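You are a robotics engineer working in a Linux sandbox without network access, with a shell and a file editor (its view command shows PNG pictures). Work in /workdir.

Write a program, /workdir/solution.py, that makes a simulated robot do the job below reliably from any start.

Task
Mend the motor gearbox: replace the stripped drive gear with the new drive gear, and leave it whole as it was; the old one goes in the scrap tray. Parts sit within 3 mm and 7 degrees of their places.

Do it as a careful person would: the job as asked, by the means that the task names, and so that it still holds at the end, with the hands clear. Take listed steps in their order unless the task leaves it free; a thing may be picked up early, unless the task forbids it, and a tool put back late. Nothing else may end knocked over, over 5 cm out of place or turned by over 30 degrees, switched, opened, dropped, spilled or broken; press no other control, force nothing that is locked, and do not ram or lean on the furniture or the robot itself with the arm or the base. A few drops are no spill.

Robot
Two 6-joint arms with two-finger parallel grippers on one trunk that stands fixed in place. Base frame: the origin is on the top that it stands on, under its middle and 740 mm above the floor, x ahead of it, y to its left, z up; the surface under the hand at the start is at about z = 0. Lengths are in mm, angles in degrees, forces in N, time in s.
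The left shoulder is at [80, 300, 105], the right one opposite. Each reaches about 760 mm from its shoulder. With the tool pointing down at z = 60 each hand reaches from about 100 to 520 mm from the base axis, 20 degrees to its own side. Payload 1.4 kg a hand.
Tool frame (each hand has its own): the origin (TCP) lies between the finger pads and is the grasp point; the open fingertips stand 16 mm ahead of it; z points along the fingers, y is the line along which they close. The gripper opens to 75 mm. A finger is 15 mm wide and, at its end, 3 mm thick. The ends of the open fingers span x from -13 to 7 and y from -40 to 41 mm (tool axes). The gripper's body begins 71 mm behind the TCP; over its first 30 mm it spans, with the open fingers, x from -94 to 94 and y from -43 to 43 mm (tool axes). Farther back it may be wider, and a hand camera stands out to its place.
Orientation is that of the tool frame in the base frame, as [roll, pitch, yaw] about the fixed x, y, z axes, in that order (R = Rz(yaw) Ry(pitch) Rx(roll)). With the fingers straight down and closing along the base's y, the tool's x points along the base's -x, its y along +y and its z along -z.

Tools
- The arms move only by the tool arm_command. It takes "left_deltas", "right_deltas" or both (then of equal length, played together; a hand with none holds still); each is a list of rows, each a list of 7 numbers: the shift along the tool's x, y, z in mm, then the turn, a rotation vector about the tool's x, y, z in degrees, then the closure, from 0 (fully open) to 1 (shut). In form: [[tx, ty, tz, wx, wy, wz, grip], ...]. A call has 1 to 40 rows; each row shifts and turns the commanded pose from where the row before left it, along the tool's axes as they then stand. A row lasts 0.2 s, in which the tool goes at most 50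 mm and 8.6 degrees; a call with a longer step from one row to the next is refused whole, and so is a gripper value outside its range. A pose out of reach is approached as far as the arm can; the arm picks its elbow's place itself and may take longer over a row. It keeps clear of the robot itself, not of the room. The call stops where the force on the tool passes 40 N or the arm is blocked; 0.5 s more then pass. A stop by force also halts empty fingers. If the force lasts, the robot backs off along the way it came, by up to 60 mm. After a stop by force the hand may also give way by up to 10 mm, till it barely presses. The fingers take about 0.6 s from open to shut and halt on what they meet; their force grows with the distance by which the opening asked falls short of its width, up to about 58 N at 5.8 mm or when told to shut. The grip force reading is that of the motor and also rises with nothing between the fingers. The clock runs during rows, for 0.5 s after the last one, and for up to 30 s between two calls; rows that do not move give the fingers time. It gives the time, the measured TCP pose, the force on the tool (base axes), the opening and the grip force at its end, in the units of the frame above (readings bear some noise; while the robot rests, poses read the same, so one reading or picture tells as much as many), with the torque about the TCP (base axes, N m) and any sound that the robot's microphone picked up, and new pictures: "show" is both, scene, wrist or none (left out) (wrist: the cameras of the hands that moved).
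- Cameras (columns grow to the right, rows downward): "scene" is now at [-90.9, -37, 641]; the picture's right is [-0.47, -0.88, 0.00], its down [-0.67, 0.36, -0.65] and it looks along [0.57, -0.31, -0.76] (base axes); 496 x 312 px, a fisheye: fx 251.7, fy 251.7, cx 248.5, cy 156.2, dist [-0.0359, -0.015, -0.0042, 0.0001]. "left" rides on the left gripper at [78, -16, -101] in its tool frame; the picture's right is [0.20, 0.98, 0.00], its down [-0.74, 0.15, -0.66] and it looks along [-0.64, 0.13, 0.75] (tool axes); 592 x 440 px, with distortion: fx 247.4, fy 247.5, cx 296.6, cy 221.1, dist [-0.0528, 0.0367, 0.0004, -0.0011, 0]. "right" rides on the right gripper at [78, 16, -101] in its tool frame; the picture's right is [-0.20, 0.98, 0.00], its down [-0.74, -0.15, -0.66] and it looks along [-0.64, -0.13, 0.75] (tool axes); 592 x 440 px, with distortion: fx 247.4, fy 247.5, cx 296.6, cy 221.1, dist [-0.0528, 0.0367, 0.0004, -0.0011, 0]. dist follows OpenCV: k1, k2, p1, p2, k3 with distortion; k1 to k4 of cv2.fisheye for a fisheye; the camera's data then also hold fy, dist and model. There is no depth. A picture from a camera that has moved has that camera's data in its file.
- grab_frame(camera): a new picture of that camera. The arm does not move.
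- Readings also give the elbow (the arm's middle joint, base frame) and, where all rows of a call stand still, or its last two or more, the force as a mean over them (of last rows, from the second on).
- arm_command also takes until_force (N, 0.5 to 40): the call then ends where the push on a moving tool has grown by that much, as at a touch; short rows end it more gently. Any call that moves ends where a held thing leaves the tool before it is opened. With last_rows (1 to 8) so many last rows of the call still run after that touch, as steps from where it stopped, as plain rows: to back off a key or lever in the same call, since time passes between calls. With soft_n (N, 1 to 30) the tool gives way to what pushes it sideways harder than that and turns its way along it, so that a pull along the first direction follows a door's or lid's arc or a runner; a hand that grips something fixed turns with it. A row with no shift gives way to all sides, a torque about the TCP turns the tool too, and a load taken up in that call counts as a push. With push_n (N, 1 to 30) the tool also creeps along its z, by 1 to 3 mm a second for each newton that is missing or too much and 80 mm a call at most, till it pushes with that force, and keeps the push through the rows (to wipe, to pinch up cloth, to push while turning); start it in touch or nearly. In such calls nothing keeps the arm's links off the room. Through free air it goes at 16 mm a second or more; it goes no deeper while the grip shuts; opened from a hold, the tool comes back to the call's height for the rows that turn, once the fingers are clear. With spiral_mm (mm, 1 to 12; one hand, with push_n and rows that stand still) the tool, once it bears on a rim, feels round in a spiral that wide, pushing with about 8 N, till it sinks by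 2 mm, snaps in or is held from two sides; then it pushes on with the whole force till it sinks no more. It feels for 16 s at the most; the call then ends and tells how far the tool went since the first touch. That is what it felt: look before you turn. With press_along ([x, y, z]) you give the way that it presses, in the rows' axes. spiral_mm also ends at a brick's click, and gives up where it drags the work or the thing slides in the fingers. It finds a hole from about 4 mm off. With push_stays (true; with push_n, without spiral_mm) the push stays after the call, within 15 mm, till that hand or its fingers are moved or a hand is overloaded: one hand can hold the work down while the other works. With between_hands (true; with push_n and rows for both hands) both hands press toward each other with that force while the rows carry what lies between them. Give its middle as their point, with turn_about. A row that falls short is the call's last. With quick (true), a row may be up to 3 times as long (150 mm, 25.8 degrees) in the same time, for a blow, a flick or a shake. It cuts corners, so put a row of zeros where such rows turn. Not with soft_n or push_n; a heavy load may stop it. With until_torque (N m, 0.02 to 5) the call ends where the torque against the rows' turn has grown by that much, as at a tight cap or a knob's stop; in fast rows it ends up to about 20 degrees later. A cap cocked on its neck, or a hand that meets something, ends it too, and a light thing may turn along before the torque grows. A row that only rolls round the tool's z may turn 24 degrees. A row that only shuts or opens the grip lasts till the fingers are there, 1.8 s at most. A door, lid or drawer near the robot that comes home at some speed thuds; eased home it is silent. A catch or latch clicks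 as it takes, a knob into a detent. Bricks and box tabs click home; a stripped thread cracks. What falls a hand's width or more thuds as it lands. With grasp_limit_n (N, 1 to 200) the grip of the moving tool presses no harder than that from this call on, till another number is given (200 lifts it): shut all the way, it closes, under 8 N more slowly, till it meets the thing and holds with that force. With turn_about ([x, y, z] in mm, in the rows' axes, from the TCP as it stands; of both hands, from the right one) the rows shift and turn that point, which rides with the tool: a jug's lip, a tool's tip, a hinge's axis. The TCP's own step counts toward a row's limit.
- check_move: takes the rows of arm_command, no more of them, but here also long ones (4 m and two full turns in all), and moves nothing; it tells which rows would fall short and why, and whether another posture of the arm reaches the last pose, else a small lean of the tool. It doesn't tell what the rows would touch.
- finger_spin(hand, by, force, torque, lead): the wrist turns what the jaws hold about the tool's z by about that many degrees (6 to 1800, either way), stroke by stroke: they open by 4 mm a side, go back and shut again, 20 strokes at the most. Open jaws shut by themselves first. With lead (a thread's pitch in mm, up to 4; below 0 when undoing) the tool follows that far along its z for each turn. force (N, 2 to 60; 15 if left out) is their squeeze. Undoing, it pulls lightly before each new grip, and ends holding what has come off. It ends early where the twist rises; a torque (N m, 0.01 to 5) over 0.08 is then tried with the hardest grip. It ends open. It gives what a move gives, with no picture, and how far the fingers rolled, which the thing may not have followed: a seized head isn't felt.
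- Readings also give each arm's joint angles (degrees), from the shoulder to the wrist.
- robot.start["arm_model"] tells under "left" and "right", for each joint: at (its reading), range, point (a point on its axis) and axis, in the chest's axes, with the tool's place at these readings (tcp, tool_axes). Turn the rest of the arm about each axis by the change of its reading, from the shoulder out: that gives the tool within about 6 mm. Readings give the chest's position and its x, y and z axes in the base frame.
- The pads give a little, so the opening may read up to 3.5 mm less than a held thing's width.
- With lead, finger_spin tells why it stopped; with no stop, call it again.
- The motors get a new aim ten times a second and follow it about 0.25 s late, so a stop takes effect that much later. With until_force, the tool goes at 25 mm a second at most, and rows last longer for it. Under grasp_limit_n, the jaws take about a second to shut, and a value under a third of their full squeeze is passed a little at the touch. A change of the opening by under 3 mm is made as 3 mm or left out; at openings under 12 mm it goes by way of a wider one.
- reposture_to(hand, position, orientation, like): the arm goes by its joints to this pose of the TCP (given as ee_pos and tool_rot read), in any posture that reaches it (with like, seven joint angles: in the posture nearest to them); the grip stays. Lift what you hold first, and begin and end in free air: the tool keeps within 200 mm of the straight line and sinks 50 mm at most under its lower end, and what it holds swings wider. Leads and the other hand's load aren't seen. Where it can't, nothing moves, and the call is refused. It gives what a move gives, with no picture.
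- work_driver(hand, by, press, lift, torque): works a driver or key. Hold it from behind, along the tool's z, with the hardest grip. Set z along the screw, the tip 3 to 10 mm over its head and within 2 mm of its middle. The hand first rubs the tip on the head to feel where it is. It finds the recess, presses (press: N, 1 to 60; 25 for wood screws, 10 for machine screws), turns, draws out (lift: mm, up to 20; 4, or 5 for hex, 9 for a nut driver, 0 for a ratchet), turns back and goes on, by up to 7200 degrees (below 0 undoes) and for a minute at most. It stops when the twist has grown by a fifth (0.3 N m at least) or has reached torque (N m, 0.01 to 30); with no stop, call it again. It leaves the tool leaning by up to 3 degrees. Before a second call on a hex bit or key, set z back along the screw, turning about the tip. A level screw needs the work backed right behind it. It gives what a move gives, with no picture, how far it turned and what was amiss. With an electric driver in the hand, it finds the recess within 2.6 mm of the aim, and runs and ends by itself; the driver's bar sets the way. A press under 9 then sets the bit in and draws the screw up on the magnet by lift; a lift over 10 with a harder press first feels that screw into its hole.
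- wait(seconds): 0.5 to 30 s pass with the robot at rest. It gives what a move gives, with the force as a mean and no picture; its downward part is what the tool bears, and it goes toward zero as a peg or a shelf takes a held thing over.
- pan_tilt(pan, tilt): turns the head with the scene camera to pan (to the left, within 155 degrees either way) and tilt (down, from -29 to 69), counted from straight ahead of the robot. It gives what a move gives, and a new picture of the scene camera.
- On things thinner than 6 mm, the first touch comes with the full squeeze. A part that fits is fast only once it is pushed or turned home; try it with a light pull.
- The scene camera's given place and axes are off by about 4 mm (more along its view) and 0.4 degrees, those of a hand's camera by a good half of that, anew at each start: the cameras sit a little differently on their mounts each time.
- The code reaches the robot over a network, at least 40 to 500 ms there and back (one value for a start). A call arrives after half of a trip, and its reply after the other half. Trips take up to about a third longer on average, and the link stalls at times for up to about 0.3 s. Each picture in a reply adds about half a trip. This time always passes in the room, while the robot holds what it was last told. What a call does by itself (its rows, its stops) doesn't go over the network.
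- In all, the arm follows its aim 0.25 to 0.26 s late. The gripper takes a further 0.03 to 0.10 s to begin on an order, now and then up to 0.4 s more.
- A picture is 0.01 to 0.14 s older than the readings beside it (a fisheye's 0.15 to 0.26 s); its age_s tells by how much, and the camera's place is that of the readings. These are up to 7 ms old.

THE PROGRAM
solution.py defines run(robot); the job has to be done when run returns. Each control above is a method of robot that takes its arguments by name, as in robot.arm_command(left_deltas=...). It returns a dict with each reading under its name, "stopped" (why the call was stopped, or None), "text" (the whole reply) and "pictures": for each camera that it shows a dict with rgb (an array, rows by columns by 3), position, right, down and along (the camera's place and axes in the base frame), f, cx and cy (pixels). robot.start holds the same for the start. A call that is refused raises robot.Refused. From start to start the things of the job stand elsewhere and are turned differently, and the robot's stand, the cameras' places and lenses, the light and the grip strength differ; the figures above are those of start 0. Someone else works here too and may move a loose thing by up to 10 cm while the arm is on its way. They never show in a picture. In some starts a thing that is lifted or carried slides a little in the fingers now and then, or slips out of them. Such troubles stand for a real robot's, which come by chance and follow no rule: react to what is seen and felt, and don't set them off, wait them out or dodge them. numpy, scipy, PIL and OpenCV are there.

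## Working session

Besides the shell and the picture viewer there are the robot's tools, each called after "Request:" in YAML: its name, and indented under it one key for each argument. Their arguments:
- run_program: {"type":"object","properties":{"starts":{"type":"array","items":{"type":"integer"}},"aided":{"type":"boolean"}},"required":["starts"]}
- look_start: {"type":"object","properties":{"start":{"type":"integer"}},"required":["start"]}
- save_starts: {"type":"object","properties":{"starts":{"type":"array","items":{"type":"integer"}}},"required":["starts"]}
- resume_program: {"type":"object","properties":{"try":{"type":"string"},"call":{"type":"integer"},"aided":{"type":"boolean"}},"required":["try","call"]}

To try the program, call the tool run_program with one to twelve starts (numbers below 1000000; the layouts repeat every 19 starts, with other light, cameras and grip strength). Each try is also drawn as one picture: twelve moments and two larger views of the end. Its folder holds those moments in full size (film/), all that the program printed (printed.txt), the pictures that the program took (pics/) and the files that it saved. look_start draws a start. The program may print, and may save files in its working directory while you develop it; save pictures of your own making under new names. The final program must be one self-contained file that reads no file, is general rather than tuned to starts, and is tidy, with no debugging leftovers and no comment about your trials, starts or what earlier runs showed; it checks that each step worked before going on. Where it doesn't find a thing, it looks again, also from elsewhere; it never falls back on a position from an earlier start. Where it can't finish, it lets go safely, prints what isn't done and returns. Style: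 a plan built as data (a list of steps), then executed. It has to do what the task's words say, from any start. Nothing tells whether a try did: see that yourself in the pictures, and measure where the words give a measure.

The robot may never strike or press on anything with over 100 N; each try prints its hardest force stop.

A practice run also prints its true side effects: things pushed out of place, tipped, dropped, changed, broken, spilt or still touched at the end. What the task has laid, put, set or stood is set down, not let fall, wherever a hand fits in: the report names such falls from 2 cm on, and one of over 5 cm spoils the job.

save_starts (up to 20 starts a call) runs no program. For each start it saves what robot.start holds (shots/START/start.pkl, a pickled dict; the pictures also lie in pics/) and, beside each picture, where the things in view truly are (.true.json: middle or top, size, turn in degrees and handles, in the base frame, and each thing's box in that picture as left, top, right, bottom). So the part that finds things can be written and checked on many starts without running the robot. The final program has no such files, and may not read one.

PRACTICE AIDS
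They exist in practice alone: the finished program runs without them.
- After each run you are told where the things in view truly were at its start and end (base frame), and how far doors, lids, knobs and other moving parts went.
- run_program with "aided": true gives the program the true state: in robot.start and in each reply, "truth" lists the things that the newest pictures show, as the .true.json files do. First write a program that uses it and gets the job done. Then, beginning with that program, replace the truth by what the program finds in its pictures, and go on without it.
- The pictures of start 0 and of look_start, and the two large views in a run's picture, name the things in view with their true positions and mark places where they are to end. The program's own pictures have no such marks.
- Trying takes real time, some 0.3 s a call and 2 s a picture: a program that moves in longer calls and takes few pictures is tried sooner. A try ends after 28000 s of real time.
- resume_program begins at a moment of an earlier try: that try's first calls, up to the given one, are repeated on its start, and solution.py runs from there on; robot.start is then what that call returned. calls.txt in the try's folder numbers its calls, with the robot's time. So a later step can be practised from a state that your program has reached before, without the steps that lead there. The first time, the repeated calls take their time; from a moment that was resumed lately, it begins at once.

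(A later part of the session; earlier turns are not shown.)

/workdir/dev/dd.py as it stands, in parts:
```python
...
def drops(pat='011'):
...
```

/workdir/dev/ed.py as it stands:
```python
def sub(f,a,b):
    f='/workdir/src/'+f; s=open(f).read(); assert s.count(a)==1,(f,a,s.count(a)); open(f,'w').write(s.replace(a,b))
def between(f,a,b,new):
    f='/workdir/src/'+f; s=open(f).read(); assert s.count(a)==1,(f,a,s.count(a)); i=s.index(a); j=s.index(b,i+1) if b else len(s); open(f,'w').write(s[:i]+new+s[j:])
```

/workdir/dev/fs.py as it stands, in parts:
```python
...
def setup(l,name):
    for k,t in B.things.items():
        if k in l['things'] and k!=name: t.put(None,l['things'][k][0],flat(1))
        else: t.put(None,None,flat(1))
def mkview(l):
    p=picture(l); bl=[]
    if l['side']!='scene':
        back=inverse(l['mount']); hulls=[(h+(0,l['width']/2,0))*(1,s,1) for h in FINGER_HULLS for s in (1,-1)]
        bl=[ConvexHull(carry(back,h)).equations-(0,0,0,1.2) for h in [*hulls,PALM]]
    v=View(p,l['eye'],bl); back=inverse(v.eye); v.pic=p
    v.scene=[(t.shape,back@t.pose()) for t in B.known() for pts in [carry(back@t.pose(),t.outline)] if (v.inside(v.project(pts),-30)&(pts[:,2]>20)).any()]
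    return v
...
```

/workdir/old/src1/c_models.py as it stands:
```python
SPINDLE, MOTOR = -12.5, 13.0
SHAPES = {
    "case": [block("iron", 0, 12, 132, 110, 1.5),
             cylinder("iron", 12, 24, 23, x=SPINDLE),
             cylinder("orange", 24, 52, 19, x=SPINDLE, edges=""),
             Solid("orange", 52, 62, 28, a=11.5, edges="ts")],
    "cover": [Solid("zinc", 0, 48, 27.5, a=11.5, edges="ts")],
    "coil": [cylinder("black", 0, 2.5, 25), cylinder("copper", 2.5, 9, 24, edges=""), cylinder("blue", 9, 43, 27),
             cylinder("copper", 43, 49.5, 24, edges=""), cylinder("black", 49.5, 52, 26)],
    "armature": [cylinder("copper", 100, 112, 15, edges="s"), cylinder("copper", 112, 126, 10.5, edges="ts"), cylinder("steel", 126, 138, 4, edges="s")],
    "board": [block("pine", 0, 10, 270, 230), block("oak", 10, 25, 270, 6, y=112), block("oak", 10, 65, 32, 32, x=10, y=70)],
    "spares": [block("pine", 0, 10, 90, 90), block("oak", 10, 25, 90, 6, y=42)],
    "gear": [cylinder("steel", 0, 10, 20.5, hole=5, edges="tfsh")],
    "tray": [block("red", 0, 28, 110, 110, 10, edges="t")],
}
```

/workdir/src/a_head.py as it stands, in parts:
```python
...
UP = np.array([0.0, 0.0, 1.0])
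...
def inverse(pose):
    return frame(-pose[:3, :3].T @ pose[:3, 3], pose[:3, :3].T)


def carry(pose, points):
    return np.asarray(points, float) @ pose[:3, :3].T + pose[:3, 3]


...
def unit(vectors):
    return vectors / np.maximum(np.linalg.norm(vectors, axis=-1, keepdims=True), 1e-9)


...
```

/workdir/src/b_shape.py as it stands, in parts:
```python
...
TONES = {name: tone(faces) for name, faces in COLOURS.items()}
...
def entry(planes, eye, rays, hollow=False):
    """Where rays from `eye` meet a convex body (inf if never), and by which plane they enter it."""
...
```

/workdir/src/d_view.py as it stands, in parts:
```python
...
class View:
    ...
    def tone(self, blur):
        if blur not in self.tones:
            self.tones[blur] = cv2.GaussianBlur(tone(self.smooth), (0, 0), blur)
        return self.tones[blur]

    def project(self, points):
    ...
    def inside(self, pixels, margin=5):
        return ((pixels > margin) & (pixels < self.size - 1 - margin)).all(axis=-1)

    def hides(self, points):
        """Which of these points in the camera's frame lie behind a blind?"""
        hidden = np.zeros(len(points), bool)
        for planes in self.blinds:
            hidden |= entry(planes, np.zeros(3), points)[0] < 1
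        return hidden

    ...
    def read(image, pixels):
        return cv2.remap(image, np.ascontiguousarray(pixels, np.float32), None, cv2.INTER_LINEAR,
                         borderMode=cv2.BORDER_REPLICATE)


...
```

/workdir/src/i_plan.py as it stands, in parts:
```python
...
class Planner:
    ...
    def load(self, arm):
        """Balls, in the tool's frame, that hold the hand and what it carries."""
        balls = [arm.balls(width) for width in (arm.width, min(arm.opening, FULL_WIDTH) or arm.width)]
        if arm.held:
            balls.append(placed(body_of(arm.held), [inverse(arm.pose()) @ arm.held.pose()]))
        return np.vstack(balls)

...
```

```bash
cd /workdir; cat dev/fs.py dev/dd.py dev/fv.py dev/tp.py dev/d1.py dev/h1.py dev/pl.py; ls runs | tail -20; ls shots; ls /tmp/*.pkl
```

```text
# offline test of the search on the recorded drops
from dd import *
D=pickle.load(open('/tmp/drops.pkl','rb'))
W=Worker(Fake(0)); B=W.bench
def setup(l,name):
    for k,t in B.things.items():
        if k in l['things'] and k!=name: t.put(None,l['things'][k][0],flat(1))
        else: t.put(None,None,flat(1))
def mkview(l):
    p=picture(l); bl=[]
    if l['side']!='scene':
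        back=inverse(l['mount']); hulls=[(h+(0,l['width']/2,0))*(1,s,1) for h in FINGER_HULLS for s in (1,-1)]
        bl=[ConvexHull(carry(back,h)).equations-(0,0,0,1.2) for h in [*hulls,PALM]]
    v=View(p,l['eye'],bl); back=inverse(v.eye); v.pic=p
    v.scene=[(t.shape,back@t.pose()) for t in B.known() for pts in [carry(back@t.pose(),t.outline)] if (v.inside(v.project(pts),-30)&(pts[:,2]>20)).any()]
    return v
def tilt_err(name,pose,t):
    a=lean_of(pose); return min(abs(a-t),abs(180-a-t)) if name not in('cover','ratchet','armature') else abs(a-t)
if __name__=='__main__':
  sel=sys.argv[1]; res={}
  for i,d in enumerate(D):
    if not eval(sel,dict(i=i,name=d['name'],start=d['start'])): continue
    name=d['name']; setup(d['looks'][-1],name); S=Search(B,B.things[name]); t0=time.time(); tr=np.array(d['truth']['centre']); hist=''
    def off(l): return np.linalg.norm((l.pose@S.middle)[:3,3]-tr)
    for l in d['looks'][1:]:
        S.add(mkview(l)); r=[k for k,x in enumerate(S.leads) if off(x)<9]; hist+=str(r[0]) if r else '-'
    f=lambda l:'%.1f %s%s'%(l.score(),l.found.round(2),l.shown.astype(int))
    good=[x for x in S.leads if off(x)<9]; bad=[x for x in S.leads if off(x)>=9]
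    print(i,d['start'],name,tr,d['truth']['tilt'],hist,'%.0fs'%(time.time()-t0),'TRUE %.1f/%.0f %s'%(off(good[0]),tilt_err(name,good[0].pose,d['truth']['tilt']),f(good[0])) if good else 'MISS','| false',(bad[0].pose@S.middle)[:3,3].round() if bad else '',f(bad[0]) if bad else '',flush=True)
# drop data: list of dict(name,last,truth,looks)
from vz import *
def drops(pat='011'):
    out=[]
    for d in sorted(glob.glob(f'/workdir/runs/{pat}_start*'),key=lambda s:int(s.split('start')[1])):
        f=open(d+'/log.pkl','rb'); cur=None; gone={}
        while True:
            try: tag,it=pickle.load(f)
            except EOFError: break
            if tag=='drop': cur=dict(it,looks=[],start=int(d.split('start')[1]),gone=dict(gone))
            elif tag=='look' and cur: cur['looks'].append(it)
            elif tag=='end' and cur: cur['truth']=it['truth']; gone[cur['name']]=it['truth']; out.append(cur); cur=None
    return out
def picture(l):
    p=dict(l['pic']); p['rgb']=cv2.imdecode(p['rgb'],1); return p
if __name__=='__main__':
    D=drops(); pickle.dump(D,open('/tmp/drops.pkl','wb')); print(len(D))
    for names,out in ((('coil','armature','cover'),'/tmp/m.png'),(('bearing','ratchet','spacer','old gear','new gear'),'/tmp/m2.png')):
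        ims=[]
        for name in names:
            for d in D:
                if d['name']!=name: continue
                best=None
                for l in d['looks']:
                    p=picture(l); v=View(p); c=carry(inverse(l['eye']),d['truth']['centre']); px=v.project(c)
                    if c[2]>20 and v.inside(px,25):
                        if l['side']!='scene' and px[1]>215 and 90<px[0]<500: continue
                        if best is None or np.linalg.norm(c)<best[0]: best=(np.linalg.norm(c),p,px,l['side'])
                if best is None: im=np.zeros((150,150,3),np.uint8)
                else:
                    dist,p,px,side=best; r=int({'armature':85,'cover':58,'coil':50}.get(name,32)*250/dist)+4
                    im=cv2.resize(cv2.getRectSubPix(p['rgb'][:,:,::-1].copy(),(2*r,2*r),tuple(px)),(150,150),interpolation=cv2.INTER_CUBIC)
                    if side!='scene': im=im[::-1,::-1].copy()
                cv2.putText(im,'%d t%d'%(d['start'],d['truth']['tilt']),(2,12),0,0.45,(0,255,255),1); ims.append(im)
        tile(ims,12,out)
from fs import *
ims=[]
for i in map(int,sys.argv[1:]):
    d=D[i]; name=d['name']; setup(d['looks'][-1],name); S=Search(B,B.things[name])
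    for l in d['looks'][1:]: S.add(mkview(l))
    for L in S.leads[:2]:
        c=(L.pose@S.middle)[:3,3]; print(i,name,c.round(),lean_of(L.pose),L.score(),L.found,L.shown)
        vs=sorted(S.views,key=lambda v:np.linalg.norm(v.eye[:3,3]-c))[:4]
        for v in vs:
            e=S.see(v,v.scene,inverse(v.eye)@L.pose); px=v.project(carry(inverse(v.eye),c)); r=int(B.things[name].radius*2*250/np.linalg.norm(v.eye[:3,3]-c))+5
            if len(e.body): e.miss,e.worth=e.match(v,1.5)
            im=overlay(v.pic,e,4,False); ims.append(cv2.resize(cv2.getRectSubPix(im,(8*r,8*r),tuple(px*4)),(220,220)))
tile(ims,8,'/tmp/m.png')
# true poses of the dropped parts: fit from hypotheses at the true centre
from fs import *
out={}
for i,d in enumerate(D):
    if i%2!=int(sys.argv[1]): continue
    name=d['name']; setup(d['looks'][-1],name); S=Search(B,B.things[name]); S.views=[mkview(l) for l in d['looks'][1:]]; t=d['truth']; tr=np.array(t['centre'])
    S.doubt=(2,2,2,8,8,8 if name=='cover' else .02); best=None; H=[]
    if name=='cover': H=[upright(0,0,t['yaw']+y)@frame(rotation=turn((r,0,0))) for r in (t['tilt'],-t['tilt']) for y in (0,)] if t['tilt']>45 else [upright(0,0,t['yaw'])]
    elif t['tilt']<6 or t['tilt']>174: H=[frame(rotation=turn((t['tilt'],0,0)))]
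    else: H=[frame(rotation=turn(t['tilt']*bearing(y))) for y in range(0,360,30)]
    Ls=[S.judge(shifted(h,tr-(h@S.middle)[:3,3])) for h in H]; L=max(Ls,key=Lead.score); out[i]=L.pose
    print(i,d['start'],name,t['tilt'],'%.1f'%np.linalg.norm((L.pose@S.middle)[:3,3]-tr),'%.0f'%lean_of(L.pose),'%.1f'%L.score(),L.found.round(2),L.shown.astype(int),S.plausible(L.pose),flush=True)
    if L.score()<3: del out[i]
pickle.dump(out,open('/tmp/tp%s.pkl'%sys.argv[1],'wb'))
TN = {'case': 'drill gear case', 'board': 'strip-down board', 'spares': 'spares board', 'tray': 'scrap tray', 'coil': 'field coil', 'armature': 'armature', 'cover': 'gear cover',
      'bearing': 'ball bearing', 'ratchet': 'hammer ratchet', 'spacer': 'spindle spacer', 'old gear': 'stripped drive gear', 'new gear': 'drive gear'}
SPY = None
def pname(p): return getattr(p, 'name', getattr(p, 'side', None))
_look = Bench.look
def look(s, camera):
    t0 = time.process_time(); arm = isinstance(camera, Arm); before = camera.eye(); bp = camera.pose() if arm else before
    fit = _look(s, camera)
    err = ''
    for t in SPY.last.get('truth', []):
        for k, v in TN.items():
            th = s.things[k]
            if v == t['name'] and th.known() and (th is camera.held or th is FOCUS[0] or th is FOCUS[1]):
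                p = th.pose(); c = carry(p, UP * (th.height / 2 if k in PARTS else t['centre'][2]))
                err += ' %s%s t%s/%.1f' % (k, (c - t['centre']).round(1), t['tilt'], lean_of(p))
    say('LOOK', SPY.n, pname(camera) or 'head', '%.1fs' % (time.process_time() - t0), ' '.join('%s %.2f' % (t.name, f) for t, f in s.seen.items()), 'moved', gap_between(bp, camera.pose() if arm else camera.eye()).round(1),
        'held %s' % s.belief.mean[camera.held.block].round(1) if camera.held else '', 'ERR' + err if err else '')
    if fit is not None: cv2.imwrite('v%03d%s.jpg' % (SPY.n, '' if arm else 'h'), overlay(camera.picture, fit.edges, 2), [cv2.IMWRITE_JPEG_QUALITY, 70])
    keep('look', dict(n=SPY.n, side=pname(camera) or 'scene', pic={k: (cv2.imencode('.jpg', v, [cv2.IMWRITE_JPEG_QUALITY, 95])[1] if k == 'rgb' else v) for k, v in camera.picture.items()}, eye=camera.eye(), truth=dict(SPY.truth),
                      **(dict(mount=camera.mount, width=camera.width, joints=camera.joints) if arm else {}),
                      things={t.name: (t.pose(), pname(t.parent)) for t in s.known()}))
    return fit
Bench.look = look
FOCUS = [None, None]
def traced(cls, name, after=None):
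    f = getattr(cls, name)
    def g(s, *a, **k):
        label = [pname(x) if isinstance(x, (Thing, Arm)) else x for x in a if isinstance(x, (Thing, Arm, int, float, bool, str))]
        if name == 'take': FOCUS[:] = a[1], a[1].lineage()[0]
        if name == 'put': FOCUS[:] = a[0].held, a[1].lineage()[0] if a[1] else None
        say('>>', name, *label, '#%d' % SPY.n); t0 = time.process_time()
        try: r = f(s, *a, **k)
        except Mishap as m:
            say('!!', name, *label, m)
            if not getattr(m, 'told', 0): m.told = 1; print('#%d' % SPY.n, name, *label, '-', m)
            raise
        if after: say('<<', name, after(s, r, *a), '%.0fs' % (time.process_time() - t0))
        return r
    setattr(cls, name, g)
for n_ in ('move', 'take', 'put', 'find', 'survey', 'feel', 'park'): traced(Worker, n_)
traced(Worker, 'settle', lambda s, r, arm, aim, *a: gap_between(aim(), arm.pose()).round(1))
traced(Worker, 'lower', lambda s, r, arm, aim, *a: gap_between(aim(), arm.pose()).round(1))
traced(Bench, 'locate', lambda s, r, cam, th, *a: (r, th.pose()[:3, 3].round(), round(heading(th.pose()[:3, 0]))) if r else r)
traced(Arm, 'find_mount', lambda s, r, *a: r)
_run = run
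def run(robot):
    global SPY
    SPY = Spy(robot)
    _run(SPY)
    print('calls', SPY.n, 'time', SPY.last.get('time_s'), 'cpu %.0f' % time.process_time())
THERE = 0.05
def send_open(s, aims, k):
    rows = []
    for i, aim in enumerate(aims):
        step = inverse(s.aim) @ aim; s.aim = aim
        rows.append([*step[:3, 3].tolist(), *turn_of(step[:3, :3]).tolist(), 1.0 if i < k else 0.0])
    s.note(s.robot.arm_command(**{f"{s.side}_deltas": rows}, show='wrist')); s.opening = 75
def run(robot):
    global SPY
    SPY = Spy(robot); W = Worker(SPY); B, P, T = W.bench, W.planner, W.bench.things
    rng = np.random.default_rng(int(abs(robot.start['left_ee_pos'][0] * 1000 + robot.start['right_ee_pos'][1] * 10)))
    W.begin()
    for k in ('case', 'board', 'spares', 'tray'):
        t = SPY.truth[TN[k]]; T[k].put(None, upright(*t['centre'][:2], t['yaw']), flat(2, 2))
    B.look(B.head)
    for k in ('tray', 'board', 'case'): W.survey(T[k])
    for name, target in [s[1:] for s in PLAN if s[0] == 'move'][:8]:
        part, target = T[name], T[target]
        try:
            arm, grasp, parent, seat = next(P.ways(part, target)); W.take(arm, part, grasp)
            arm, grasp, parent, seat = next(P.ways(part, target))
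            path = P.route(arm, above(pose_of(parent) @ seat @ grasp, rise_of(part, parent)))
            poses = [arm.pose(joints=j) for j in path]; ends = np.cumsum([0, *(span(a, b) for a, b in zip(poses, poses[1:]))])
            k = max(3, int(np.searchsorted(ends, ends[-1] * rng.uniform(0.2, 0.85))))
            arm.follow(path[:k], pace=25, look=False)
            if rng.random() < 0.6:
                for _ in range(40):
                    p = above(arm.pose(), rng.uniform(0, 30)); p = frame(p[:3, 3], turn(bearing(rng.uniform(0, 360)) * rng.uniform(40, 100)) @ p[:3, :3])
                    j = arm.joints_for(p, margin=4)
                    if j is None: continue
                    way = np.linspace(arm.joints, j, 40)
                    if P.room(arm, placed(P.load(arm), [arm.pose(joints=q) for q in way])) > 10 and max(abs(arm.pose(joints=q)[1, 3]) for q in way) < 420 and p[0, 3] < 420 and p[2, 2] < -0.1 and abs(j[0]) < 70:
                        arm.follow(way, look=False); break
            last = part.pose(); d = unit(poses[-1][:3, 3] - arm.pose()[:3, 3]) * (1, 1, 0)
            send_open(arm, [shifted(arm.aim, d * 12 * i + UP * 2 * i) for i in range(1, 4)], 0)
            arm.held = None; arm.bear(0); part.put(None, None, flat(1)); W.ceilings.clear()
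            keep('drop', dict(name=name, last=last)); say('DROP', name, last[:3, 3].round())
            B.look(arm)
            point = last[:3, 3] * (1, 1, 0); n = 0
            for a in sorted(B.arms, key=lambda a: a.polar(point)[1]):
                for aside in (0, 40, -40):
                    g = P.vantage(a, point, aside)
                    if g is not None and n < 4:
                        W.travel(a, above(g, 30) if a.joints_for(above(g, 30), margin=3) is not None else g); B.look(a); n += 1
            W.end(); B.head.picture = SPY.grab_frame(camera='scene')['pictures']['scene']; B.look(B.head)
            t = SPY.truth[TN[name]]; print(name, last[:3, 3].round(), '->', t['centre'], t['tilt'], t['yaw']); keep('end', dict(name=name, truth=t))
        except (Mishap, StopIteration) as m:
            print('FAIL', name, m)
            for a in B.arms:
                if a.held: a.held.put(None, None, flat(1)); a.held = None; a.bear(0); a.grip(75)
            if part.known() and name != 'new gear': break
def run(robot):
    R = Spy(robot); W = Worker(R); L, Rr = W.bench.arms
    for a in (L, Rr): W.park(a)
    def jgo(a, pose):
        end = a.joints_for(pose); print(a.side, 'joints', end)
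        a.follow(np.linspace(a.joints, end, 60), look=False)
    def axes(z, x):
        z = unit(np.array(z, float)); x = unit(np.array(x, float) - z * (z @ x)); return np.c_[x, np.cross(z, x), z]
    P = np.array((380, 0, 340.))
    for zl, xl, zr, xr, wl, wr in (((0, -1, 0), (0, 0, -1), (0, 1, 0), (0, 0, -1), 56, 74), ((0, -1, 0), (0, 0, -1), (0, 1, 0), (-1, 0, 0), 32, 50), ((0.6, -0.8, 0), (0, 0, -1), (0.6, 0.8, 0), (0, 0, -1), 34, 52)):
        L.opening, Rr.opening = wl, wr
        Al, Ar = axes(zl, xl), axes(zr, xr)
        try:
            jgo(Rr, frame(P - Ar[:, 2] * 80, Ar)); jgo(L, frame(P - Al[:, 2] * 14, Al))
            print(L.reading[:3, 3], Rr.reading[:3, 3])
            print(R.check_move(right_deltas=[[0, 0, 8, 0, 0, 0, 1 - wr / 75]] * 12)['text'])
            R.pan_tilt(pan=5.0, tilt=45.0); R.grab_frame(camera='right')
        except Mishap as m: print(m)
# offline: plan the whole job on the true layouts
from vz import *
import json
N={'case':'drill gear case','board':'strip-down board','spares':'spares board','tray':'scrap tray'}
def truth(n): return {t['name']:t for f in glob.glob(f'/workdir/shots/{n}/pics/*.true.json') for t in json.load(open(f))['things']}
def easel_room(tr,balls):
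    e=tr.get('gearbox leaflet')
    if not e: return 999
    P=upright(*e['centre'][:2],e['yaw']); l=carry(inverse(P),balls[:,:3])
    # local y points away from the robot; the sheet leans from the front foot to the back
    front=-96+np.clip(l[:,2],0,265)*0.45
    d=np.sqrt(np.maximum(np.abs(l[:,0])-210,0)**2+(np.maximum(front-l[:,1],0)*.9)**2+np.maximum(l[:,2]-265,0)**2)-balls[:,3]
    return d.min()
for n in map(int,sys.argv[1:]):
    W=Worker(Fake(n)); B=W.bench; P=W.planner; tr=truth(n); T=B.things
    if any(v not in tr for v in N.values()): print(n,'missing',[v for v in N.values() if v not in tr]); continue
    for k,v in N.items(): T[k].put(None,upright(*tr[v]['centre'][:2],tr[v]['yaw']),flat(1,1))
    out=[]; t0=time.time(); worst=999; ez=999
    def goto(arm,goal):
        global worst,ez
        for o in B.arms:
            if o is not arm and o not in W.parked:
                W.parked.add(o); o.joints=P.route(o,parking(o))[-1]
        W.parked.discard(arm)
        path=P.route(arm,goal); b=placed(P.load(arm),[arm.pose(joints=j) for j in path]); worst=min(worst,P.room(arm,b)); (out.append('<room %.0f ends %.0f %.0f>'%(P.room(arm,b),P.room(arm,placed(P.load(arm),[arm.pose()])),P.room(arm,placed(P.load(arm),[goal])))) if P.room(arm,b)<5 else 0); ez=min(ez,easel_room(tr,placed(P.load(arm),[arm.pose(joints=j) for j in path[-5:]]))); arm.joints=path[-1]
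    for a in B.arms:
        a.joints=a.joints_for(parking(a)); W.parked.add(a)
    try:
      for skill,*names in PLAN:
        if skill=='survey':
            th=T[names[0]]; point=carry(th.pose(),UP*th.height/2); arm=min(B.arms,key=lambda a:a.polar(point)[1])
            for aside in (20,-20):
                g=P.vantage(arm,point,aside)
                if g is None: out.append('NOVANT '+th.name)
                else: goto(arm,g)
        if skill!='move': continue
        part,target=T[names[0]],T[names[1]]
        for _ in range(3):
            if part.parent is target: break
            way=next(P.ways(part,target),None)
            if way is None: raise Mishap('no way '+part.name)
            arm,g,to,seat=way; arm.opening=arm.width=min(75,PARTS[part.name].width+18); rise=rise_of(part,part.parent)
            src=part.pose(); goto(arm,above(src@g,rise)); ez=min(ez,easel_room(tr,placed(P.load(arm),[src@g])))
            part.put(arm,inverse(g),HELD_DOUBT); arm.held=part; arm.width=PARTS[part.name].width; arm.opening=0
            _,_,to,seat=next(P.ways(part,target)); dst=pose_of(to)@seat; goto(arm,above(dst@g,rise_of(part,to))); ez=min(ez,easel_room(tr,placed(P.load(arm),[dst@g])))
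            part.put(to,seat,flat(1)); arm.held=None; arm.width=arm.opening=min(75,PARTS[part.name].width+18)
            f=lambda p:'%d/%d'%(arm.polar((p@g)[:3,3])[1],wrap(course_of(p@g)-arm.polar(p[:3,3])[0]))
            out.append('%s%s p%d %s>%s%s'%(part.name[:5],arm.side[0].upper(),round(np.degrees(np.arcsin(-g[2,2]))),f(src),f(dst),'' if to else ' TABLE'))
    except Mishap as m: out.append('FAIL '+str(m))
    print(n,'%.0fs room %.0f easel %.0f'%(time.time()-t0,worst,ez),' | '.join(out),flush=True)
009_start2
009_start3
009_start5
009_start6
009_start7
009_start8
009_start9
010_start2
011_start0
011_start1
011_start13
011_start15
011_start2
011_start3
011_start4
011_start5
011_start6
011_start7
011_start8
011_start9
0
1
10
11
12
13
14
15
16
17
18
2
3
4
5
6
7
8
9
/tmp/cams.pkl
/tmp/drops.pkl
/tmp/tp0.pkl
/tmp/tp1.pkl
```

View /workdir/start0/pics/000_scene.png

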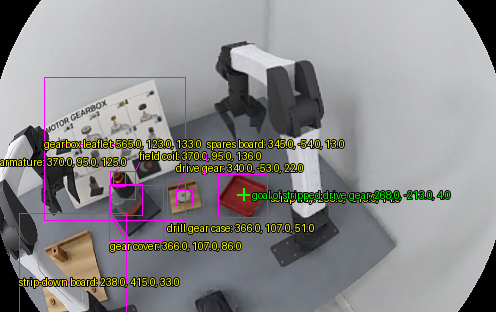

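```bash
cd /workdir/dev; export OMP_NUM_THREADS=1; cat > tones.py <<'EOF'
# measured colours of each solid, by facing, from the true poses of dropped parts and known things
from fs import *
TP={**pickle.load(open('/tmp/tp0.pkl','rb')),**pickle.load(open('/tmp/tp1.pkl','rb'))}
acc={}
def cast2(rays,shapes,poses,up):
    depth=np.full(len(rays),np.inf); lab=np.full(len(rays),'table|up',object)
    for solids,pose in zip(shapes,poses):
        eye,local=inverse(pose)[:3,3],rays@pose[:3,:3]
        for solid in solids:
            at,plane=entry(solid.planes,eye,local,solid.hollow); n=at<depth; depth[n]=at[n]
            lit=solid.planes[plane[n],:3]@(up@pose[:3,:3])
            lab[n]=np.where(lit>0.8,solid.colour+'|up',np.where(lit<0.2,solid.colour+'|side',solid.colour+'|mid'))
    return depth,lab
for i,d in enumerate(D):
    if i not in TP: continue
    name=d['name']; setup(d['looks'][-1],name)
    for l in d['looks'][1:-1]:
        v=mkview(l); back=inverse(v.eye); c=carry(back@TP[i],UP*B.things[name].height/2)
        if c[2]<30 or np.linalg.norm(c)>330: continue
        px=v.project(c)
        if not v.inside(px,20): continue
        r=B.things[name].radius*2.2+B.things[name].height/2
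        g=np.stack(np.meshgrid(np.linspace(-r,r,70),np.linspace(-r,r,70),[0]),-1).reshape(-1,3)+c
        ok=v.inside(v.project(g))&~v.hides(g)
        bodies=[(B.things[name].shape,back@TP[i])]+v.scene
        dep,lab=cast2(unit(g),*zip(*bodies),v.eye[2,:3]); lab=lab.reshape(70,70); ok=ok.reshape(70,70)
        same=ok.copy()
        for dx,dy in ((0,1),(1,0),(0,-1),(-1,0),(0,2),(2,0),(0,-2),(-2,0)): same&=np.roll(lab,(dx,dy),(0,1))==lab
        rgb=v.read(v.smooth,v.project(g)[None])[0].reshape(70,70,3)
        if (same&(lab=='table|up')).sum()<100: continue
        ref=np.median(rgb[same&(lab=='table|up')],0)
        for k in set(lab[same]):
            m=same&(lab==k)
            if m.sum()>8: acc.setdefault(k,[]).append((np.median(rgb[m],0),tone(np.median(rgb[m],0))-tone(ref)))
for k in sorted(acc):
    a=np.array(acc[k]); col,face=k.split('|'); t=TONES[col]; mod={'up':t[0],'side':t[1],'mid':t.mean(0)}[face]-TONES['table'][0]
    print('%-14s n%3d'%(k,len(a)),np.median(a[:,0],0).round(),'tone-table',np.median(a[:,1],0),'+-',a[:,1].std(0),'model',mod)
EOF
python tones.py
```

```text
blue|mid       n  4 [95. 93. 93.] tone-table [-0.23 -0.02 -0.02] +- [0.19 0.03 0.02] model [-0.41 -0.15 -0.04]
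blue|side      n 23 [67. 53. 44.] tone-table [-0.47  0.38  0.03] +- [0.08 0.17 0.03] model [-0.47 -0.19 -0.03]
blue|up        n 34 [71. 69. 67.] tone-table [-0.31 -0.09 -0.02] +- [0.13 0.16 0.03] model [-0.35 -0.11 -0.05]
brass|side     n 11 [96. 75. 35.] tone-table [-0.33  0.91  0.36] +- [0.26 0.14 0.07] model [-0.13  0.94  0.39]
brass|up       n 20 [171. 142.  62.] tone-table [0.01 0.85 0.39] +- [0.12 0.09 0.05] model [0.05 0.89 0.39]
bush|up        n  4 [80. 34.  7.] tone-table [-0.51  1.29  0.06] +- [0.07 0.19 0.1 ] model [-0.25  1.56  0.54]
copper|up      n  3 [194. 108.  54.] tone-table [-0.14  1.17  0.03] +- [0.02 0.02 0.01] model [-0.24  1.36  0.01]
hole|mid       n  4 [42. 35. 30.] tone-table [-0.62  0.28  0.02] +- [0.04 0.18 0.03] model [-0.59  0.34  0.01]
hole|side      n  1 [28. 18. 11.] tone-table [-0.89  0.38 -0.02] +- [0. 0. 0.] model [-0.59  0.34  0.01]
hole|up        n 75 [41. 34. 28.] tone-table [-0.63  0.33  0.01] +- [0.25 0.28 0.11] model [-0.59  0.34  0.01]
iron|side      n 16 [41. 42. 45.] tone-table [-0.5  -0.03 -0.  ] +- [0.14 0.05 0.02] model [-0.41 -0.05 -0.02]
iron|up        n 58 [84. 85. 91.] tone-table [-0.22 -0.03 -0.01] +- [0.07 0.03 0.01] model [-0.22 -0.03 -0.02]
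oak|side       n 71 [122.  82.  44.] tone-table [-0.24  0.84  0.12] +- [0.17 0.13 0.06] model [-0.23  0.94  0.12]
oak|up         n 71 [191. 145.  98.] tone-table [0.03 0.59 0.07] +- [0.07 0.1  0.03] model [0.04 0.7  0.1 ]
orange|side    n  7 [173.  86.  56.] tone-table [-0.18  0.94 -0.23] +- [0.11 0.13 0.02] model [-0.21  1.25 -0.22]
orange|up      n  6 [140. 123. 120.] tone-table [-0.    0.17 -0.03] +- [0.06 0.03 0.02] model [-0.08  1.16 -0.17]
pine|side      n  7 [75. 56. 38.] tone-table [-0.41  0.5   0.08] +- [0.14 0.05 0.03] model [-0.07  0.62  0.17]
pine|up        n161 [196. 163. 118.] tone-table [0.08 0.47 0.09] +- [0.08 0.05 0.02] model [0.13 0.55 0.16]
red|side       n  4 [115.  39.  40.] tone-table [-0.42  0.89 -0.57] +- [0.08 0.1  0.06] model [-0.55  1.29 -0.91]
red|up         n  8 [138.  47.  40.] tone-table [-0.35  0.97 -0.6 ] +- [0.08 0.08 0.05] model [-0.44  1.3  -0.92]
rust|mid       n  8 [42. 28. 19.] tone-table [-0.63  0.48 -0.03] +- [0.13 0.06 0.04] model [-0.39  0.7  -0.  ]
rust|side      n 13 [44. 31. 21.] tone-table [-0.65  0.4  -0.05] +- [0.11 0.09 0.03] model [-0.5   0.75  0.01]
rust|up        n 39 [107.  76.  56.] tone-table [-0.26  0.51 -0.02] +- [0.08 0.04 0.02] model [-0.28  0.65 -0.01]
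seal|mid       n  1 [ 76. 102. 141.] tone-table [-0.18 -0.5  -0.05] +- [0. 0. 0.] model [-0.09 -0.8  -0.02]
seal|up        n 16 [ 79. 104. 152.] tone-table [-0.14 -0.53 -0.06] +- [0.06 0.1  0.03] model [-0.09 -0.8  -0.02]
shade|up       n  7 [73. 71. 67.] tone-table [-0.42  0.08  0.03] +- [0.03 0.03 0.01] model [-0.17  0.06  0.04]
slate|mid      n  3 [59. 63. 69.] tone-table [-0.32 -0.01 -0.02] +- [0.03 0.04 0.  ] model [-0.3  -0.08 -0.04]
slate|side     n  2 [47. 45. 45.] tone-table [-0.54  0.12  0.02] +- [0.03 0.16 0.04] model [-0.36 -0.09 -0.05]
slate|up       n  7 [69. 73. 84.] tone-table [-0.31 -0.11 -0.02] +- [0.02 0.02 0.01] model [-0.25 -0.08 -0.03]
steel|mid      n 14 [133. 115.  96.] tone-table [-0.09  0.11  0.02] +- [0.18 0.11 0.02] model [0.01 0.09 0.03]
steel|side     n 20 [85. 80. 75.] tone-table [-0.27  0.02  0.01] +- [0.13 0.18 0.04] model [-0.09  0.12  0.03]
steel|up       n 61 [174. 170. 161.] tone-table [0.12 0.08 0.02] +- [0.09 0.05 0.01] model [0.11 0.07 0.03]
table|up       n210 [137. 136. 139.] tone-table [0. 0. 0.] +- [0. 0. 0.] model [0. 0. 0.]
teeth|up       n 17 [146. 140. 132.] tone-table [0.03 0.07 0.02] +- [0.03 0.03 0.01] model [0.01 0.1  0.03]
zinc|mid       n  8 [117. 116. 115.] tone-table [-0.07  0.06  0.02] +- [0.1  0.05 0.  ] model [0.05 0.05 0.04]
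zinc|side      n 20 [113.  99.  85.] tone-table [-0.19  0.3   0.04] +- [0.1  0.13 0.03] model [-0.03  0.05  0.04]
zinc|up        n 41 [158. 161. 153.] tone-table [0.06 0.03 0.02] +- [0.16 0.04 0.01] model [0.13 0.05 0.04]
```

```bash
cd /workdir/dev; export OMP_NUM_THREADS=1; python - <<'EOF'
from ed import *
between('c_models.py','COLOURS = {','TONES =','''COLOURS = {  # a face that looks up, a face that looks sideways
    "table": ((134, 134, 138), (134, 134, 138)),
    "iron": ((85, 85, 92), (47, 48, 52)),
    "black": ((62, 62, 64), (35, 35, 37)),
    "blue": ((66, 67, 73), (50, 50, 55)),
    "orange": ((205, 98, 60), (174, 80, 48)),
    "copper": ((175, 85, 38), (140, 60, 20)),
    "zinc": ((163, 164, 161), (110, 107, 102)),
    "steel": ((170, 167, 161), (98, 94, 88)),
    "brass": ((180, 148, 66), (112, 88, 38)),
    "seal": ((77, 110, 172), (77, 110, 172)),
    "rust": ((106, 74, 53), (52, 34, 22)),
    "teeth": ((143, 138, 131), (110, 108, 105)),
    "slate": ((72, 75, 86), (52, 53, 59)),
    "shade": ((76, 75, 72), (68, 67, 64)),
    "bush": ((115, 65, 12), (115, 65, 12)),
    "pine": ((200, 166, 117), (115, 90, 58)),
    "oak": ((190, 142, 94), (125, 81, 42)),
    "red": ((143, 40, 36), (117, 32, 32)),
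    "hole": ((43, 35, 28), (43, 35, 28)),
}
''')
EOF
(timeout 570 python fs.py 'i%4==0' > /tmp/f0.txt 2>&1 &) ; timeout 570 python fs.py 'i%4==1' > /tmp/f1.txt 2>&1; sleep 3; cat /tmp/f0.txt /tmp/f1.txt
```

```text
0 0 coil [52. 60. 27.] 90 ----- 31s MISS | false [457. 134.  24.] -0.2 [0.91 0.   0.  ][ 9  0 30]
4 0 ratchet [426. 328.  16.] 90 ----- 41s MISS | false [ 46. 346.  17.] 1.0 [0.48][62]
8 1 armature [375. 213.  18.] 90 --000 50s TRUE 1.2/0 9.2 [0.52 0.54 0.74][263 219  82] | false [293. -50.  75.] 0.5 [0.41][88]
12 1 spacer [366. 244.   4.] 180 00000 30s TRUE 4.2/2 14.3 [0.78 0.78 0.89 0.26][117 114 107  51] | false [370. -13.  10.] 1.9 [0.88 0.13 0.58][7 1 7]
16 2 armature [114. 181.  18.] 90 ---00 50s TRUE 1.1/0 8.5 [0.61 0.7 ][327 120] | false [586. 118.  69.] 0.0 [0 0 0 0][0 0 0 0]
20 2 spacer [363. 261.  13.] 0 ----- 25s MISS | false [ 409. -110.    5.] -0.1 [0.   0.   0.25][0 0 0]
24 3 armature [319. 250.  18.] 90 -0000 56s TRUE 1.2/1 12.5 [0.57 0.62 0.63 0.64][170 250  92  87] | false [ 126. -324.   18.] -1.3 [0.22][99]
28 3 spacer [325. 328.  17.] 31 00000 27s TRUE 2.0/6 6.9 [0.54 0.51 0.66 0.3 ][125 123 116  44] | false [422. -28.  23.] 1.7 [0.59 0.   0.55][24  0  6]
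32 4 armature [468. 231.  18.] 87 0-000 58s TRUE 3.0/1 7.2 [0.46 0.61 0.55 0.  ][306  68 221   0] | false [388. 162.  66.] 0.0 [0 0 0 0][0 0 0 0]
36 4 spacer [380. 208.   4.] 0 00-00 30s TRUE 0.6/2 13.5 [0.81 0.77 0.71 0.86][112  93  79   6] | false [411. -96.   9.] 1.9 [0.79 0.32 0.   0.  ][21 18  0  0]
40 5 armature [563. 324.  18.] 90 00000 53s TRUE 1.3/0 12.2 [0.52 0.65 0.7  0.45][207 187 167 115] | false [ 315. -472.   71.] -1.6 [0.16][69]
44 5 spacer [381. 133.  20.] 180 --000 31s TRUE 1.5/2 4.7 [0.76 0.58 0.   0.  ][34 98  0  0] | false [543. -63.  12.] 0.6 [0.78 0.   0.   0.  ][84 88  0  0]
48 6 armature [402. 320.  29.] 94 00000 52s TRUE 1.3/1 13.2 [0.72 0.43 0.32 0.8 ][413 413 418 115] | false [634. 278.  69.] -0.2 [0.   0.   0.02 0.  ][0 0 0 0]
1 0 armature [402. 339.  18.] 90 00000 56s TRUE 2.4/0 21.7 [0.85 0.76 0.7  0.78][306 201 222  18] | false [ 124. -322.   21.] -1.5 [0.2][99]
5 0 spacer [337. 260.   4.] 0 00000 30s TRUE 1.5/2 17.0 [0.86 0.84 0.88 0.77][111 112 110   3] | false [341. 545.  19.] 0.1 [0.49 0.   0.   0.11][32  0  0  7]
9 1 cover [603. 504.  28.] 90 --000 41s TRUE 4.5/1 3.1 [0.69 0.   0.65 0.26][65  0  6 27] | false [  68. -352.   28.] 0.5 [0.41][69]
13 1 old gear [406.  16.   5.] 0 00000 32s TRUE 0.5/4 18.4 [0.76 0.71 0.66 0.68][183 175 174 145] | false [263. 473.  34.] -0.0 [0.34][49]
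17 2 cover [326. 293.  37.] 90 --000 45s TRUE 1.3/0 11.8 [0.63 0.63 0.5  0.  ][234 328 243   0] | false [634. 134.  28.] 0.0 [0 0 0 0][0 0 0 0]
21 2 old gear [ 344. -257.    9.] 0 00000 31s TRUE 1.7/4 7.7 [0.53 0.69 0.44 0.  ][160 155 191   0] | false [324. 470.  34.] 2.1 [0.   0.66][ 0 46]
25 3 cover [232. 622.  28.] 90 -0000 39s TRUE 2.9/0 9.9 [0.81 0.74 0.44 0.49][105  93  45  31] | false [553.  26.  30.] 0.3 [0.38][90]
29 3 old gear [ 707. -267.    5.] 0 ----- 25s MISS | false [290. 209.  25.] 1.0 [0.   0.54][ 0 30]
33 4 cover [345. 572.  29.] 90 10--- 37s MISS | false [ 526. -443.   29.] -0.1 [0.33][35]
37 4 old gear [378. -83.  23.] 26 00000 31s TRUE 1.2/0 11.4 [0.42 0.59 0.7  0.68][228 189 152  71] | false [441. 270.  18.] -0.1 [0.   0.   0.34][ 0  0 21]
41 5 cover [370. 543.  29.] 171 ----- 38s MISS | false [57. -2. 29.] -0.6 [0.27][53]
45 5 old gear [402. -55.  22.] 90 00000 33s TRUE 1.2/1 10.3 [0.66 0.51 0.59 0.65][ 76 147 120 108] | false [520. 311.  24.] -0.2 [0.   0.   0.32][ 0  0 42]
49 6 cover [279. 321.  37.] 90 00000 47s TRUE 1.0/1 15.4 [0.8  0.74 0.5  0.58][128 190 258 132] | false [ 325. -476.   28.] 0.9 [0.46][62]
53 7 bearing [497. 406.   4.] 180 ----- 35s MISS | false [416. 424.   4.] 0.0 [0 0 0 0][0 0 0 0]
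57 7 new gear [333.  46.   5.] 0 00000 26s TRUE 1.2/1 23.8 [0.94 0.91 0.93 0.87][109 117 112 110] | false [324. -44.   5.] 16.1 [0.8  0.6  0.96 0.81][134 111  46  80]Traceback (most recent call last):
  File "<stdin>", line 2, in <module>
  File "/workdir/dev/ed.py", line 4, in between
    f='/workdir/src/'+f; s=open(f).read(); assert s.count(a)==1,(f,a,s.count(a)); i=s.index(a); j=s.index(b,i+1) if b else len(s); open(f,'w').write(s[:i]+new+s[j:])
                                                  ^^^^^^^^^^^^^
AssertionError: ('/workdir/src/c_models.py', 'COLOURS = {', 0)
```

```bash
cd /workdir/dev; export OMP_NUM_THREADS=1; python - <<'EOF'
from ed import *
between('b_shape.py','COLOURS = {','TONES =','''COLOURS = {  # a face that looks up, a face that looks sideways
    "table": ((134, 134, 138), (134, 134, 138)),
    "iron": ((85, 85, 92), (47, 48, 52)),
    "black": ((62, 62, 64), (35, 35, 37)),
    "blue": ((66, 67, 73), (50, 50, 55)),
    "orange": ((205, 98, 60), (174, 80, 48)),
    "copper": ((175, 85, 38), (140, 60, 20)),
    "zinc": ((163, 164, 161), (110, 107, 102)),
    "steel": ((170, 167, 161), (98, 94, 88)),
    "brass": ((180, 148, 66), (112, 88, 38)),
    "seal": ((77, 110, 172), (77, 110, 172)),
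    "rust": ((106, 74, 53), (52, 34, 22)),
    "teeth": ((143, 138, 131), (110, 108, 105)),
    "slate": ((72, 75, 86), (52, 53, 59)),
    "shade": ((76, 75, 72), (68, 67, 64)),
    "bush": ((115, 65, 12), (115, 65, 12)),
    "pine": ((200, 166, 117), (115, 90, 58)),
    "oak": ((190, 142, 94), (125, 81, 42)),
    "red": ((143, 40, 36), (117, 32, 32)),
    "hole": ((43, 35, 28), (43, 35, 28)),
}
''')
EOF
cd ..; for f in runs/00[6-9]*/printed.txt runs/010*/printed.txt; do echo "== $f"; grep -v '^$' $f | head -6 | cut -c1-220; done; grep -l "left the tool" runs/*/notes.txt | while read f; do echo $f; grep -B12 "left the tool" $f | grep -E '>>|left the tool' | cut -c1-260 | tail -3; done
```

```text
== runs/006_start5/printed.txt
== runs/007_start5/printed.txt
450 every row is in reach every row is in reach
== runs/008_start2/printed.txt
#75 settle right 1.3 old gear - the old gear is not where it was
Stopped, as the old gear is not where it was. Not done: move old gear tray; move new gear case; move spacer case; move ratchet case; move bearing case; move cover case; move armature case; move coil case; end
calls 75 time 328.6 cpu 160
== runs/008_start4/printed.txt
#42 put left board - the left hand was stopped: stopped in row 8 (left hand): the held thing left the tool; the commanded pose is now the measured one
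Stopped, as the left hand was stopped: stopped in row 8 (left hand): the held thing left the tool; the commanded pose is now the measured one. Not done: move cover board; move bearing board; move ratchet board; move spac
calls 42 time 189.7 cpu 88
== runs/009_start0/printed.txt
#16 take left coil - the left hand was stopped: stopped in row 5 (left hand): the held thing left the tool; the commanded pose is now the measured one
Stopped, as the left hand was stopped: stopped in row 5 (left hand): the held thing left the tool; the commanded pose is now the measured one. Not done: move coil board; move armature rest; move cover board; move bearing
calls 16 time 83.5 cpu 70
== runs/009_start1/printed.txt
#70 settle left 1.3 spacer - the case is not where it was
Stopped, as the case is not where it was. Not done: move spacer board; move old gear tray; move new gear case; move spacer case; move ratchet case; move bearing case; move cover case; move armature case; move coil case; 
calls 70 time 309.8 cpu 172
== runs/009_start10/printed.txt
Done.
calls 182 time 818.6 cpu 381
== runs/009_start11/printed.txt
#4 find case - the case was not found
Stopped, as the case was not found. Not done: find case; find board; find spares; find tray; survey tray; survey board; survey case; move coil board; move armature rest; move cover board; move bearing board; move ratchet
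calls 4 time None cpu 30
== runs/009_start12/printed.txt
#166 put left case - the case is not where it was
Stopped, as the case is not where it was. Not done: move cover case; move armature case; move coil case; end
calls 166 time 755.2 cpu 365
== runs/009_start2/printed.txt
Done.
calls 190 time 819.9 cpu 411
== runs/009_start3/printed.txt
#92 put left case - the left hand was stopped: stopped in row 13 (left hand): the held thing left the tool; the commanded pose is now the measured one
Stopped, as the left hand was stopped: stopped in row 13 (left hand): the held thing left the tool; the commanded pose is now the measured one. Not done: move new gear case; move spacer case; move ratchet case; move bear
calls 92 time 466.9 cpu 214
== runs/009_start5/printed.txt
#113 take left spacer - the spacer is not where it was
Stopped, as the spacer is not where it was. Not done: move spacer case; move ratchet case; move bearing case; move cover case; move armature case; move coil case; end
calls 113 time 500.2 cpu 220
== runs/009_start6/printed.txt
#57 take left bearing - the bearing is not where it was
Stopped, as the bearing is not where it was. Not done: move bearing board; move ratchet board; move spacer board; move old gear tray; move new gear case; move spacer case; move ratchet case; move bearing case; move cover
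calls 57 time 250.9 cpu 151
== runs/009_start7/printed.txt
#107 put left case - the new gear is not where it was
Stopped, as the new gear is not where it was. Not done: move new gear case; move spacer case; move ratchet case; move bearing case; move cover case; move armature case; move coil case; end
calls 107 time 481.5 cpu 257
== runs/009_start8/printed.txt
#100 lower left True - the old gear stays 3 mm high
Stopped, as the old gear stays 3 mm high. Not done: move old gear tray; move new gear case; move spacer case; move ratchet case; move bearing case; move cover case; move armature case; move coil case; end
calls 100 time 427.3 cpu 219
== runs/009_start9/printed.txt
#136 take left cover - the cover is not where it was
Stopped, as the cover is not where it was. Not done: move cover case; move armature case; move coil case; end
calls 136 time 613.2 cpu 302
== runs/010_start2/printed.txt
right joints [  9.5   -4.61 104.82 -10.22   9.5    0.02]
left joints [ 20.53  -0.89 101.27 -10.36  20.54  -0.02]
[379.5  14.6 337.7] [380.7 -79.6 336.8]
every row is in reach
right joints [  8.37   5.07 105.11 -20.2    8.37  90.02]
left joints [ 20.53  -0.89 101.27 -10.36  20.54  -0.02]
runs/008_start4/notes.txt
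  #42 arm_command 17 {'show': 'wrist'} t 189.7 left [328.0, 215.5, 146.9] F [1.2, -0.1, -0.7] w 0.0 42.0 stopped in row 8 (left hand): the held thing left the tool; the commanded pose is now the measured one ["left joints allow a turn about the tool's z of: [1
!! put left board the left hand was stopped: stopped in row 8 (left hand): the held thing left the tool; the commanded pose is now the measured one
!! move cover board the left hand was stopped: stopped in row 8 (left hand): the held thing left the tool; the commanded pose is now the measured one
runs/009_start0/notes.txt
  #16 arm_command 14 {'show': 'wrist'} t 83.5 left [378.8, 100.6, 177.5] F [-1.8, 0.5, -0.3] w 20.6 57.9 stopped in row 5 (left hand): the held thing left the tool; the commanded pose is now the measured one ["left joints allow a turn about the tool's z of: [1
!! take left coil the left hand was stopped: stopped in row 5 (left hand): the held thing left the tool; the commanded pose is now the measured one
!! move coil board the left hand was stopped: stopped in row 5 (left hand): the held thing left the tool; the commanded pose is now the measured one
runs/009_start3/notes.txt
  #92 arm_command 16 {'show': 'wrist'} t 466.9 left [371.5, 148.3, 141.1] F [0.9, -0.8, 0.8] w 0.0 44.8 stopped in row 13 (left hand): the held thing left the tool; the commanded pose is now the measured one ["left joints allow a turn about the tool's z of: [1
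!! put left case the left hand was stopped: stopped in row 13 (left hand): the held thing left the tool; the commanded pose is now the measured one
!! move new gear case the left hand was stopped: stopped in row 13 (left hand): the held thing left the tool; the commanded pose is now the measured one
runs/011_start0/notes.txt
>> settle left 1.3 new gear #119
  #125 arm_command 6 {'show': 'wrist'} t 471.7 left [348.8, -40.5, 61.3] F [-1.5, 1.4, -0.5] w 10.1 0.0 stopped in row 6 (left hand): the held thing left the tool; the commanded pose is now the measured one ["left joints allow a turn about the tool's z of: [12
!! take left new gear the left hand was stopped: stopped in row 6 (left hand): the held thing left the tool; the commanded pose is now the measured one
```

```bash
cd /workdir/dev; export OMP_NUM_THREADS=1; python fv.py 57 33 41; python - <<'EOF'
import pickle,numpy as np
D=pickle.load(open('/tmp/drops.pkl','rb'))
import collections
for name in ['coil','armature','cover','bearing','ratchet','spacer','old gear','new gear']:
    print(name,' '.join('(%d,%d,%d t%d)'%(*d['truth']['centre'],d['truth']['tilt']) for d in D if d['name']==name))
print(D[57]['gone'].items())
EOF
```

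```text
57 new gear [333.  46.   4.] 0.5832194079375992 24.383212534903144 [0.89 0.88 0.85 0.91] [128.72 136.61 127.84 131.34]
57 new gear [324. -45.   4.] 3.552537532369115 16.831815108496823 [0.78 0.6  0.93 0.78] [159.54 130.29  58.37  96.6 ]
33 cover [ 327. -480.   27.] 171.58374362513646 2.868463359020368 [0.64] [96.77]
33 cover [346. 573.  27.] 90.2228200553524 -3.9957615664776145 [0.17 0.23 0.19 0.4 ] [180.07 122.24  15.58  27.98]
41 cover [492. -50.  36.] 61.430187110564624 2.779719827783555 [0.56 0.   0.56] [48.98  0.   38.23]
41 cover [ 325. -483.   29.] 171.21817160825162 1.2133544984563187 [0.47] [98.53]
coil (52,60,27 t90) (274,493,35 t0) (304,445,35 t0) (562,721,26 t180) (134,421,28 t90) (294,493,35 t0) (321,449,35 t0) (263,506,35 t0) (387,324,35 t0) (316,459,37 t90) (474,330,28 t176) (352,300,35 t0)
armature (402,339,18 t90) (375,213,18 t90) (114,181,18 t90) (319,250,18 t90) (468,231,18 t87) (563,324,18 t90) (402,320,29 t94) (250,234,20 t94) (371,304,27 t92) (436,200,18 t90) (476,251,18 t90) (226,281,27 t90)
cover (447,384,28 t90) (603,504,28 t90) (326,293,37 t90) (232,622,28 t90) (345,572,29 t90) (370,543,29 t171) (279,321,37 t90) (307,382,33 t0) (257,393,40 t164) (352,316,45 t20) (391,443,33 t180) (374,226,55 t68)
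bearing (446,89,4 t180) (372,212,38 t1) (308,149,4 t0) (337,282,4 t180) (342,266,11 t38) (339,296,22 t90) (497,406,4 t180) (338,208,20 t0) (329,250,4 t0) (423,180,4 t180) (302,173,13 t180)
ratchet (426,328,16 t90) (443,270,5 t180) (377,-57,14 t0) (350,332,14 t0) (273,250,5 t0) (330,268,14 t0) (296,212,23 t171) (46,59,16 t90) (331,261,13 t2) (322,263,14 t0) (295,107,16 t126)
spacer (337,260,4 t0) (366,244,4 t180) (363,261,13 t0) (325,328,17 t31) (380,208,4 t0) (381,133,20 t180) (343,260,4 t180) (212,154,4 t0) (384,290,4 t0) (242,419,19 t90) (307,134,13 t0)
old gear (289,-58,11 t162) (406,16,5 t0) (344,-257,9 t0) (707,-267,5 t0) (378,-83,23 t26) (402,-55,22 t90) (324,-43,5 t180) (370,-11,5 t0) (435,56,5 t0) (428,-101,5 t0) (312,-63,12 t160)
new gear (362,22,16 t32) (372,115,5 t180) (374,130,72 t0) (307,37,15 t28) (344,30,15 t31) (333,46,5 t0) (289,-96,5 t0) (337,27,5 t0) (696,-18,7 t4) (287,-9,21 t0)
dict_items([('coil', {'name': 'field coil', 'centre': [263.0, 506.0, 35.0], 'size': [55.0, 54.0, 52.0], 'yaw': -17.0, 'tilt': 0, 'foot_top_z': [9.0, 61.0]}), ('armature', {'name': 'armature', 'centre': [250.0, 234.0, 20.0], 'size': [34.0, 34.0, 138.0], 'yaw': 71.0, 'tilt': 94, 'foot_top_z': [-8.0, 48.0]}), ('cover', {'name': 'gear cover', 'centre': [307.0, 382.0, 33.0], 'size': [79.0, 56.0, 48.0], 'yaw': -2.0, 'tilt': 0, 'foot_top_z': [9.0, 57.0]}), ('bearing', {'name': 'ball bearing', 'centre': [497.0, 406.0, 4.0], 'size': [26.0, 26.0, 8.0], 'yaw': 99.0, 'tilt': 180, 'foot_top_z': [0.0, 8.0]}), ('ratchet', {'name': 'hammer ratchet', 'centre': [296.0, 212.0, 23.0], 'size': [32.0, 32.0, 9.0], 'yaw': 34.0, 'tilt': 171, 'foot_top_z': [15.0, 30.0]}), ('spacer', {'name': 'spindle spacer', 'centre': [343.0, 260.0, 4.0], 'size': [20.0, 20.0, 8.0], 'yaw': 116.0, 'tilt': 180, 'foot_top_z':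 [0.0, 8.0]}), ('old gear', {'name': 'stripped drive gear', 'centre': [324.0, -43.0, 5.0], 'size': [43.0, 42.0, 10.0], 'yaw': 75.0, 'tilt': 180, 'foot_top_z': [0.0, 10.0]})])
```

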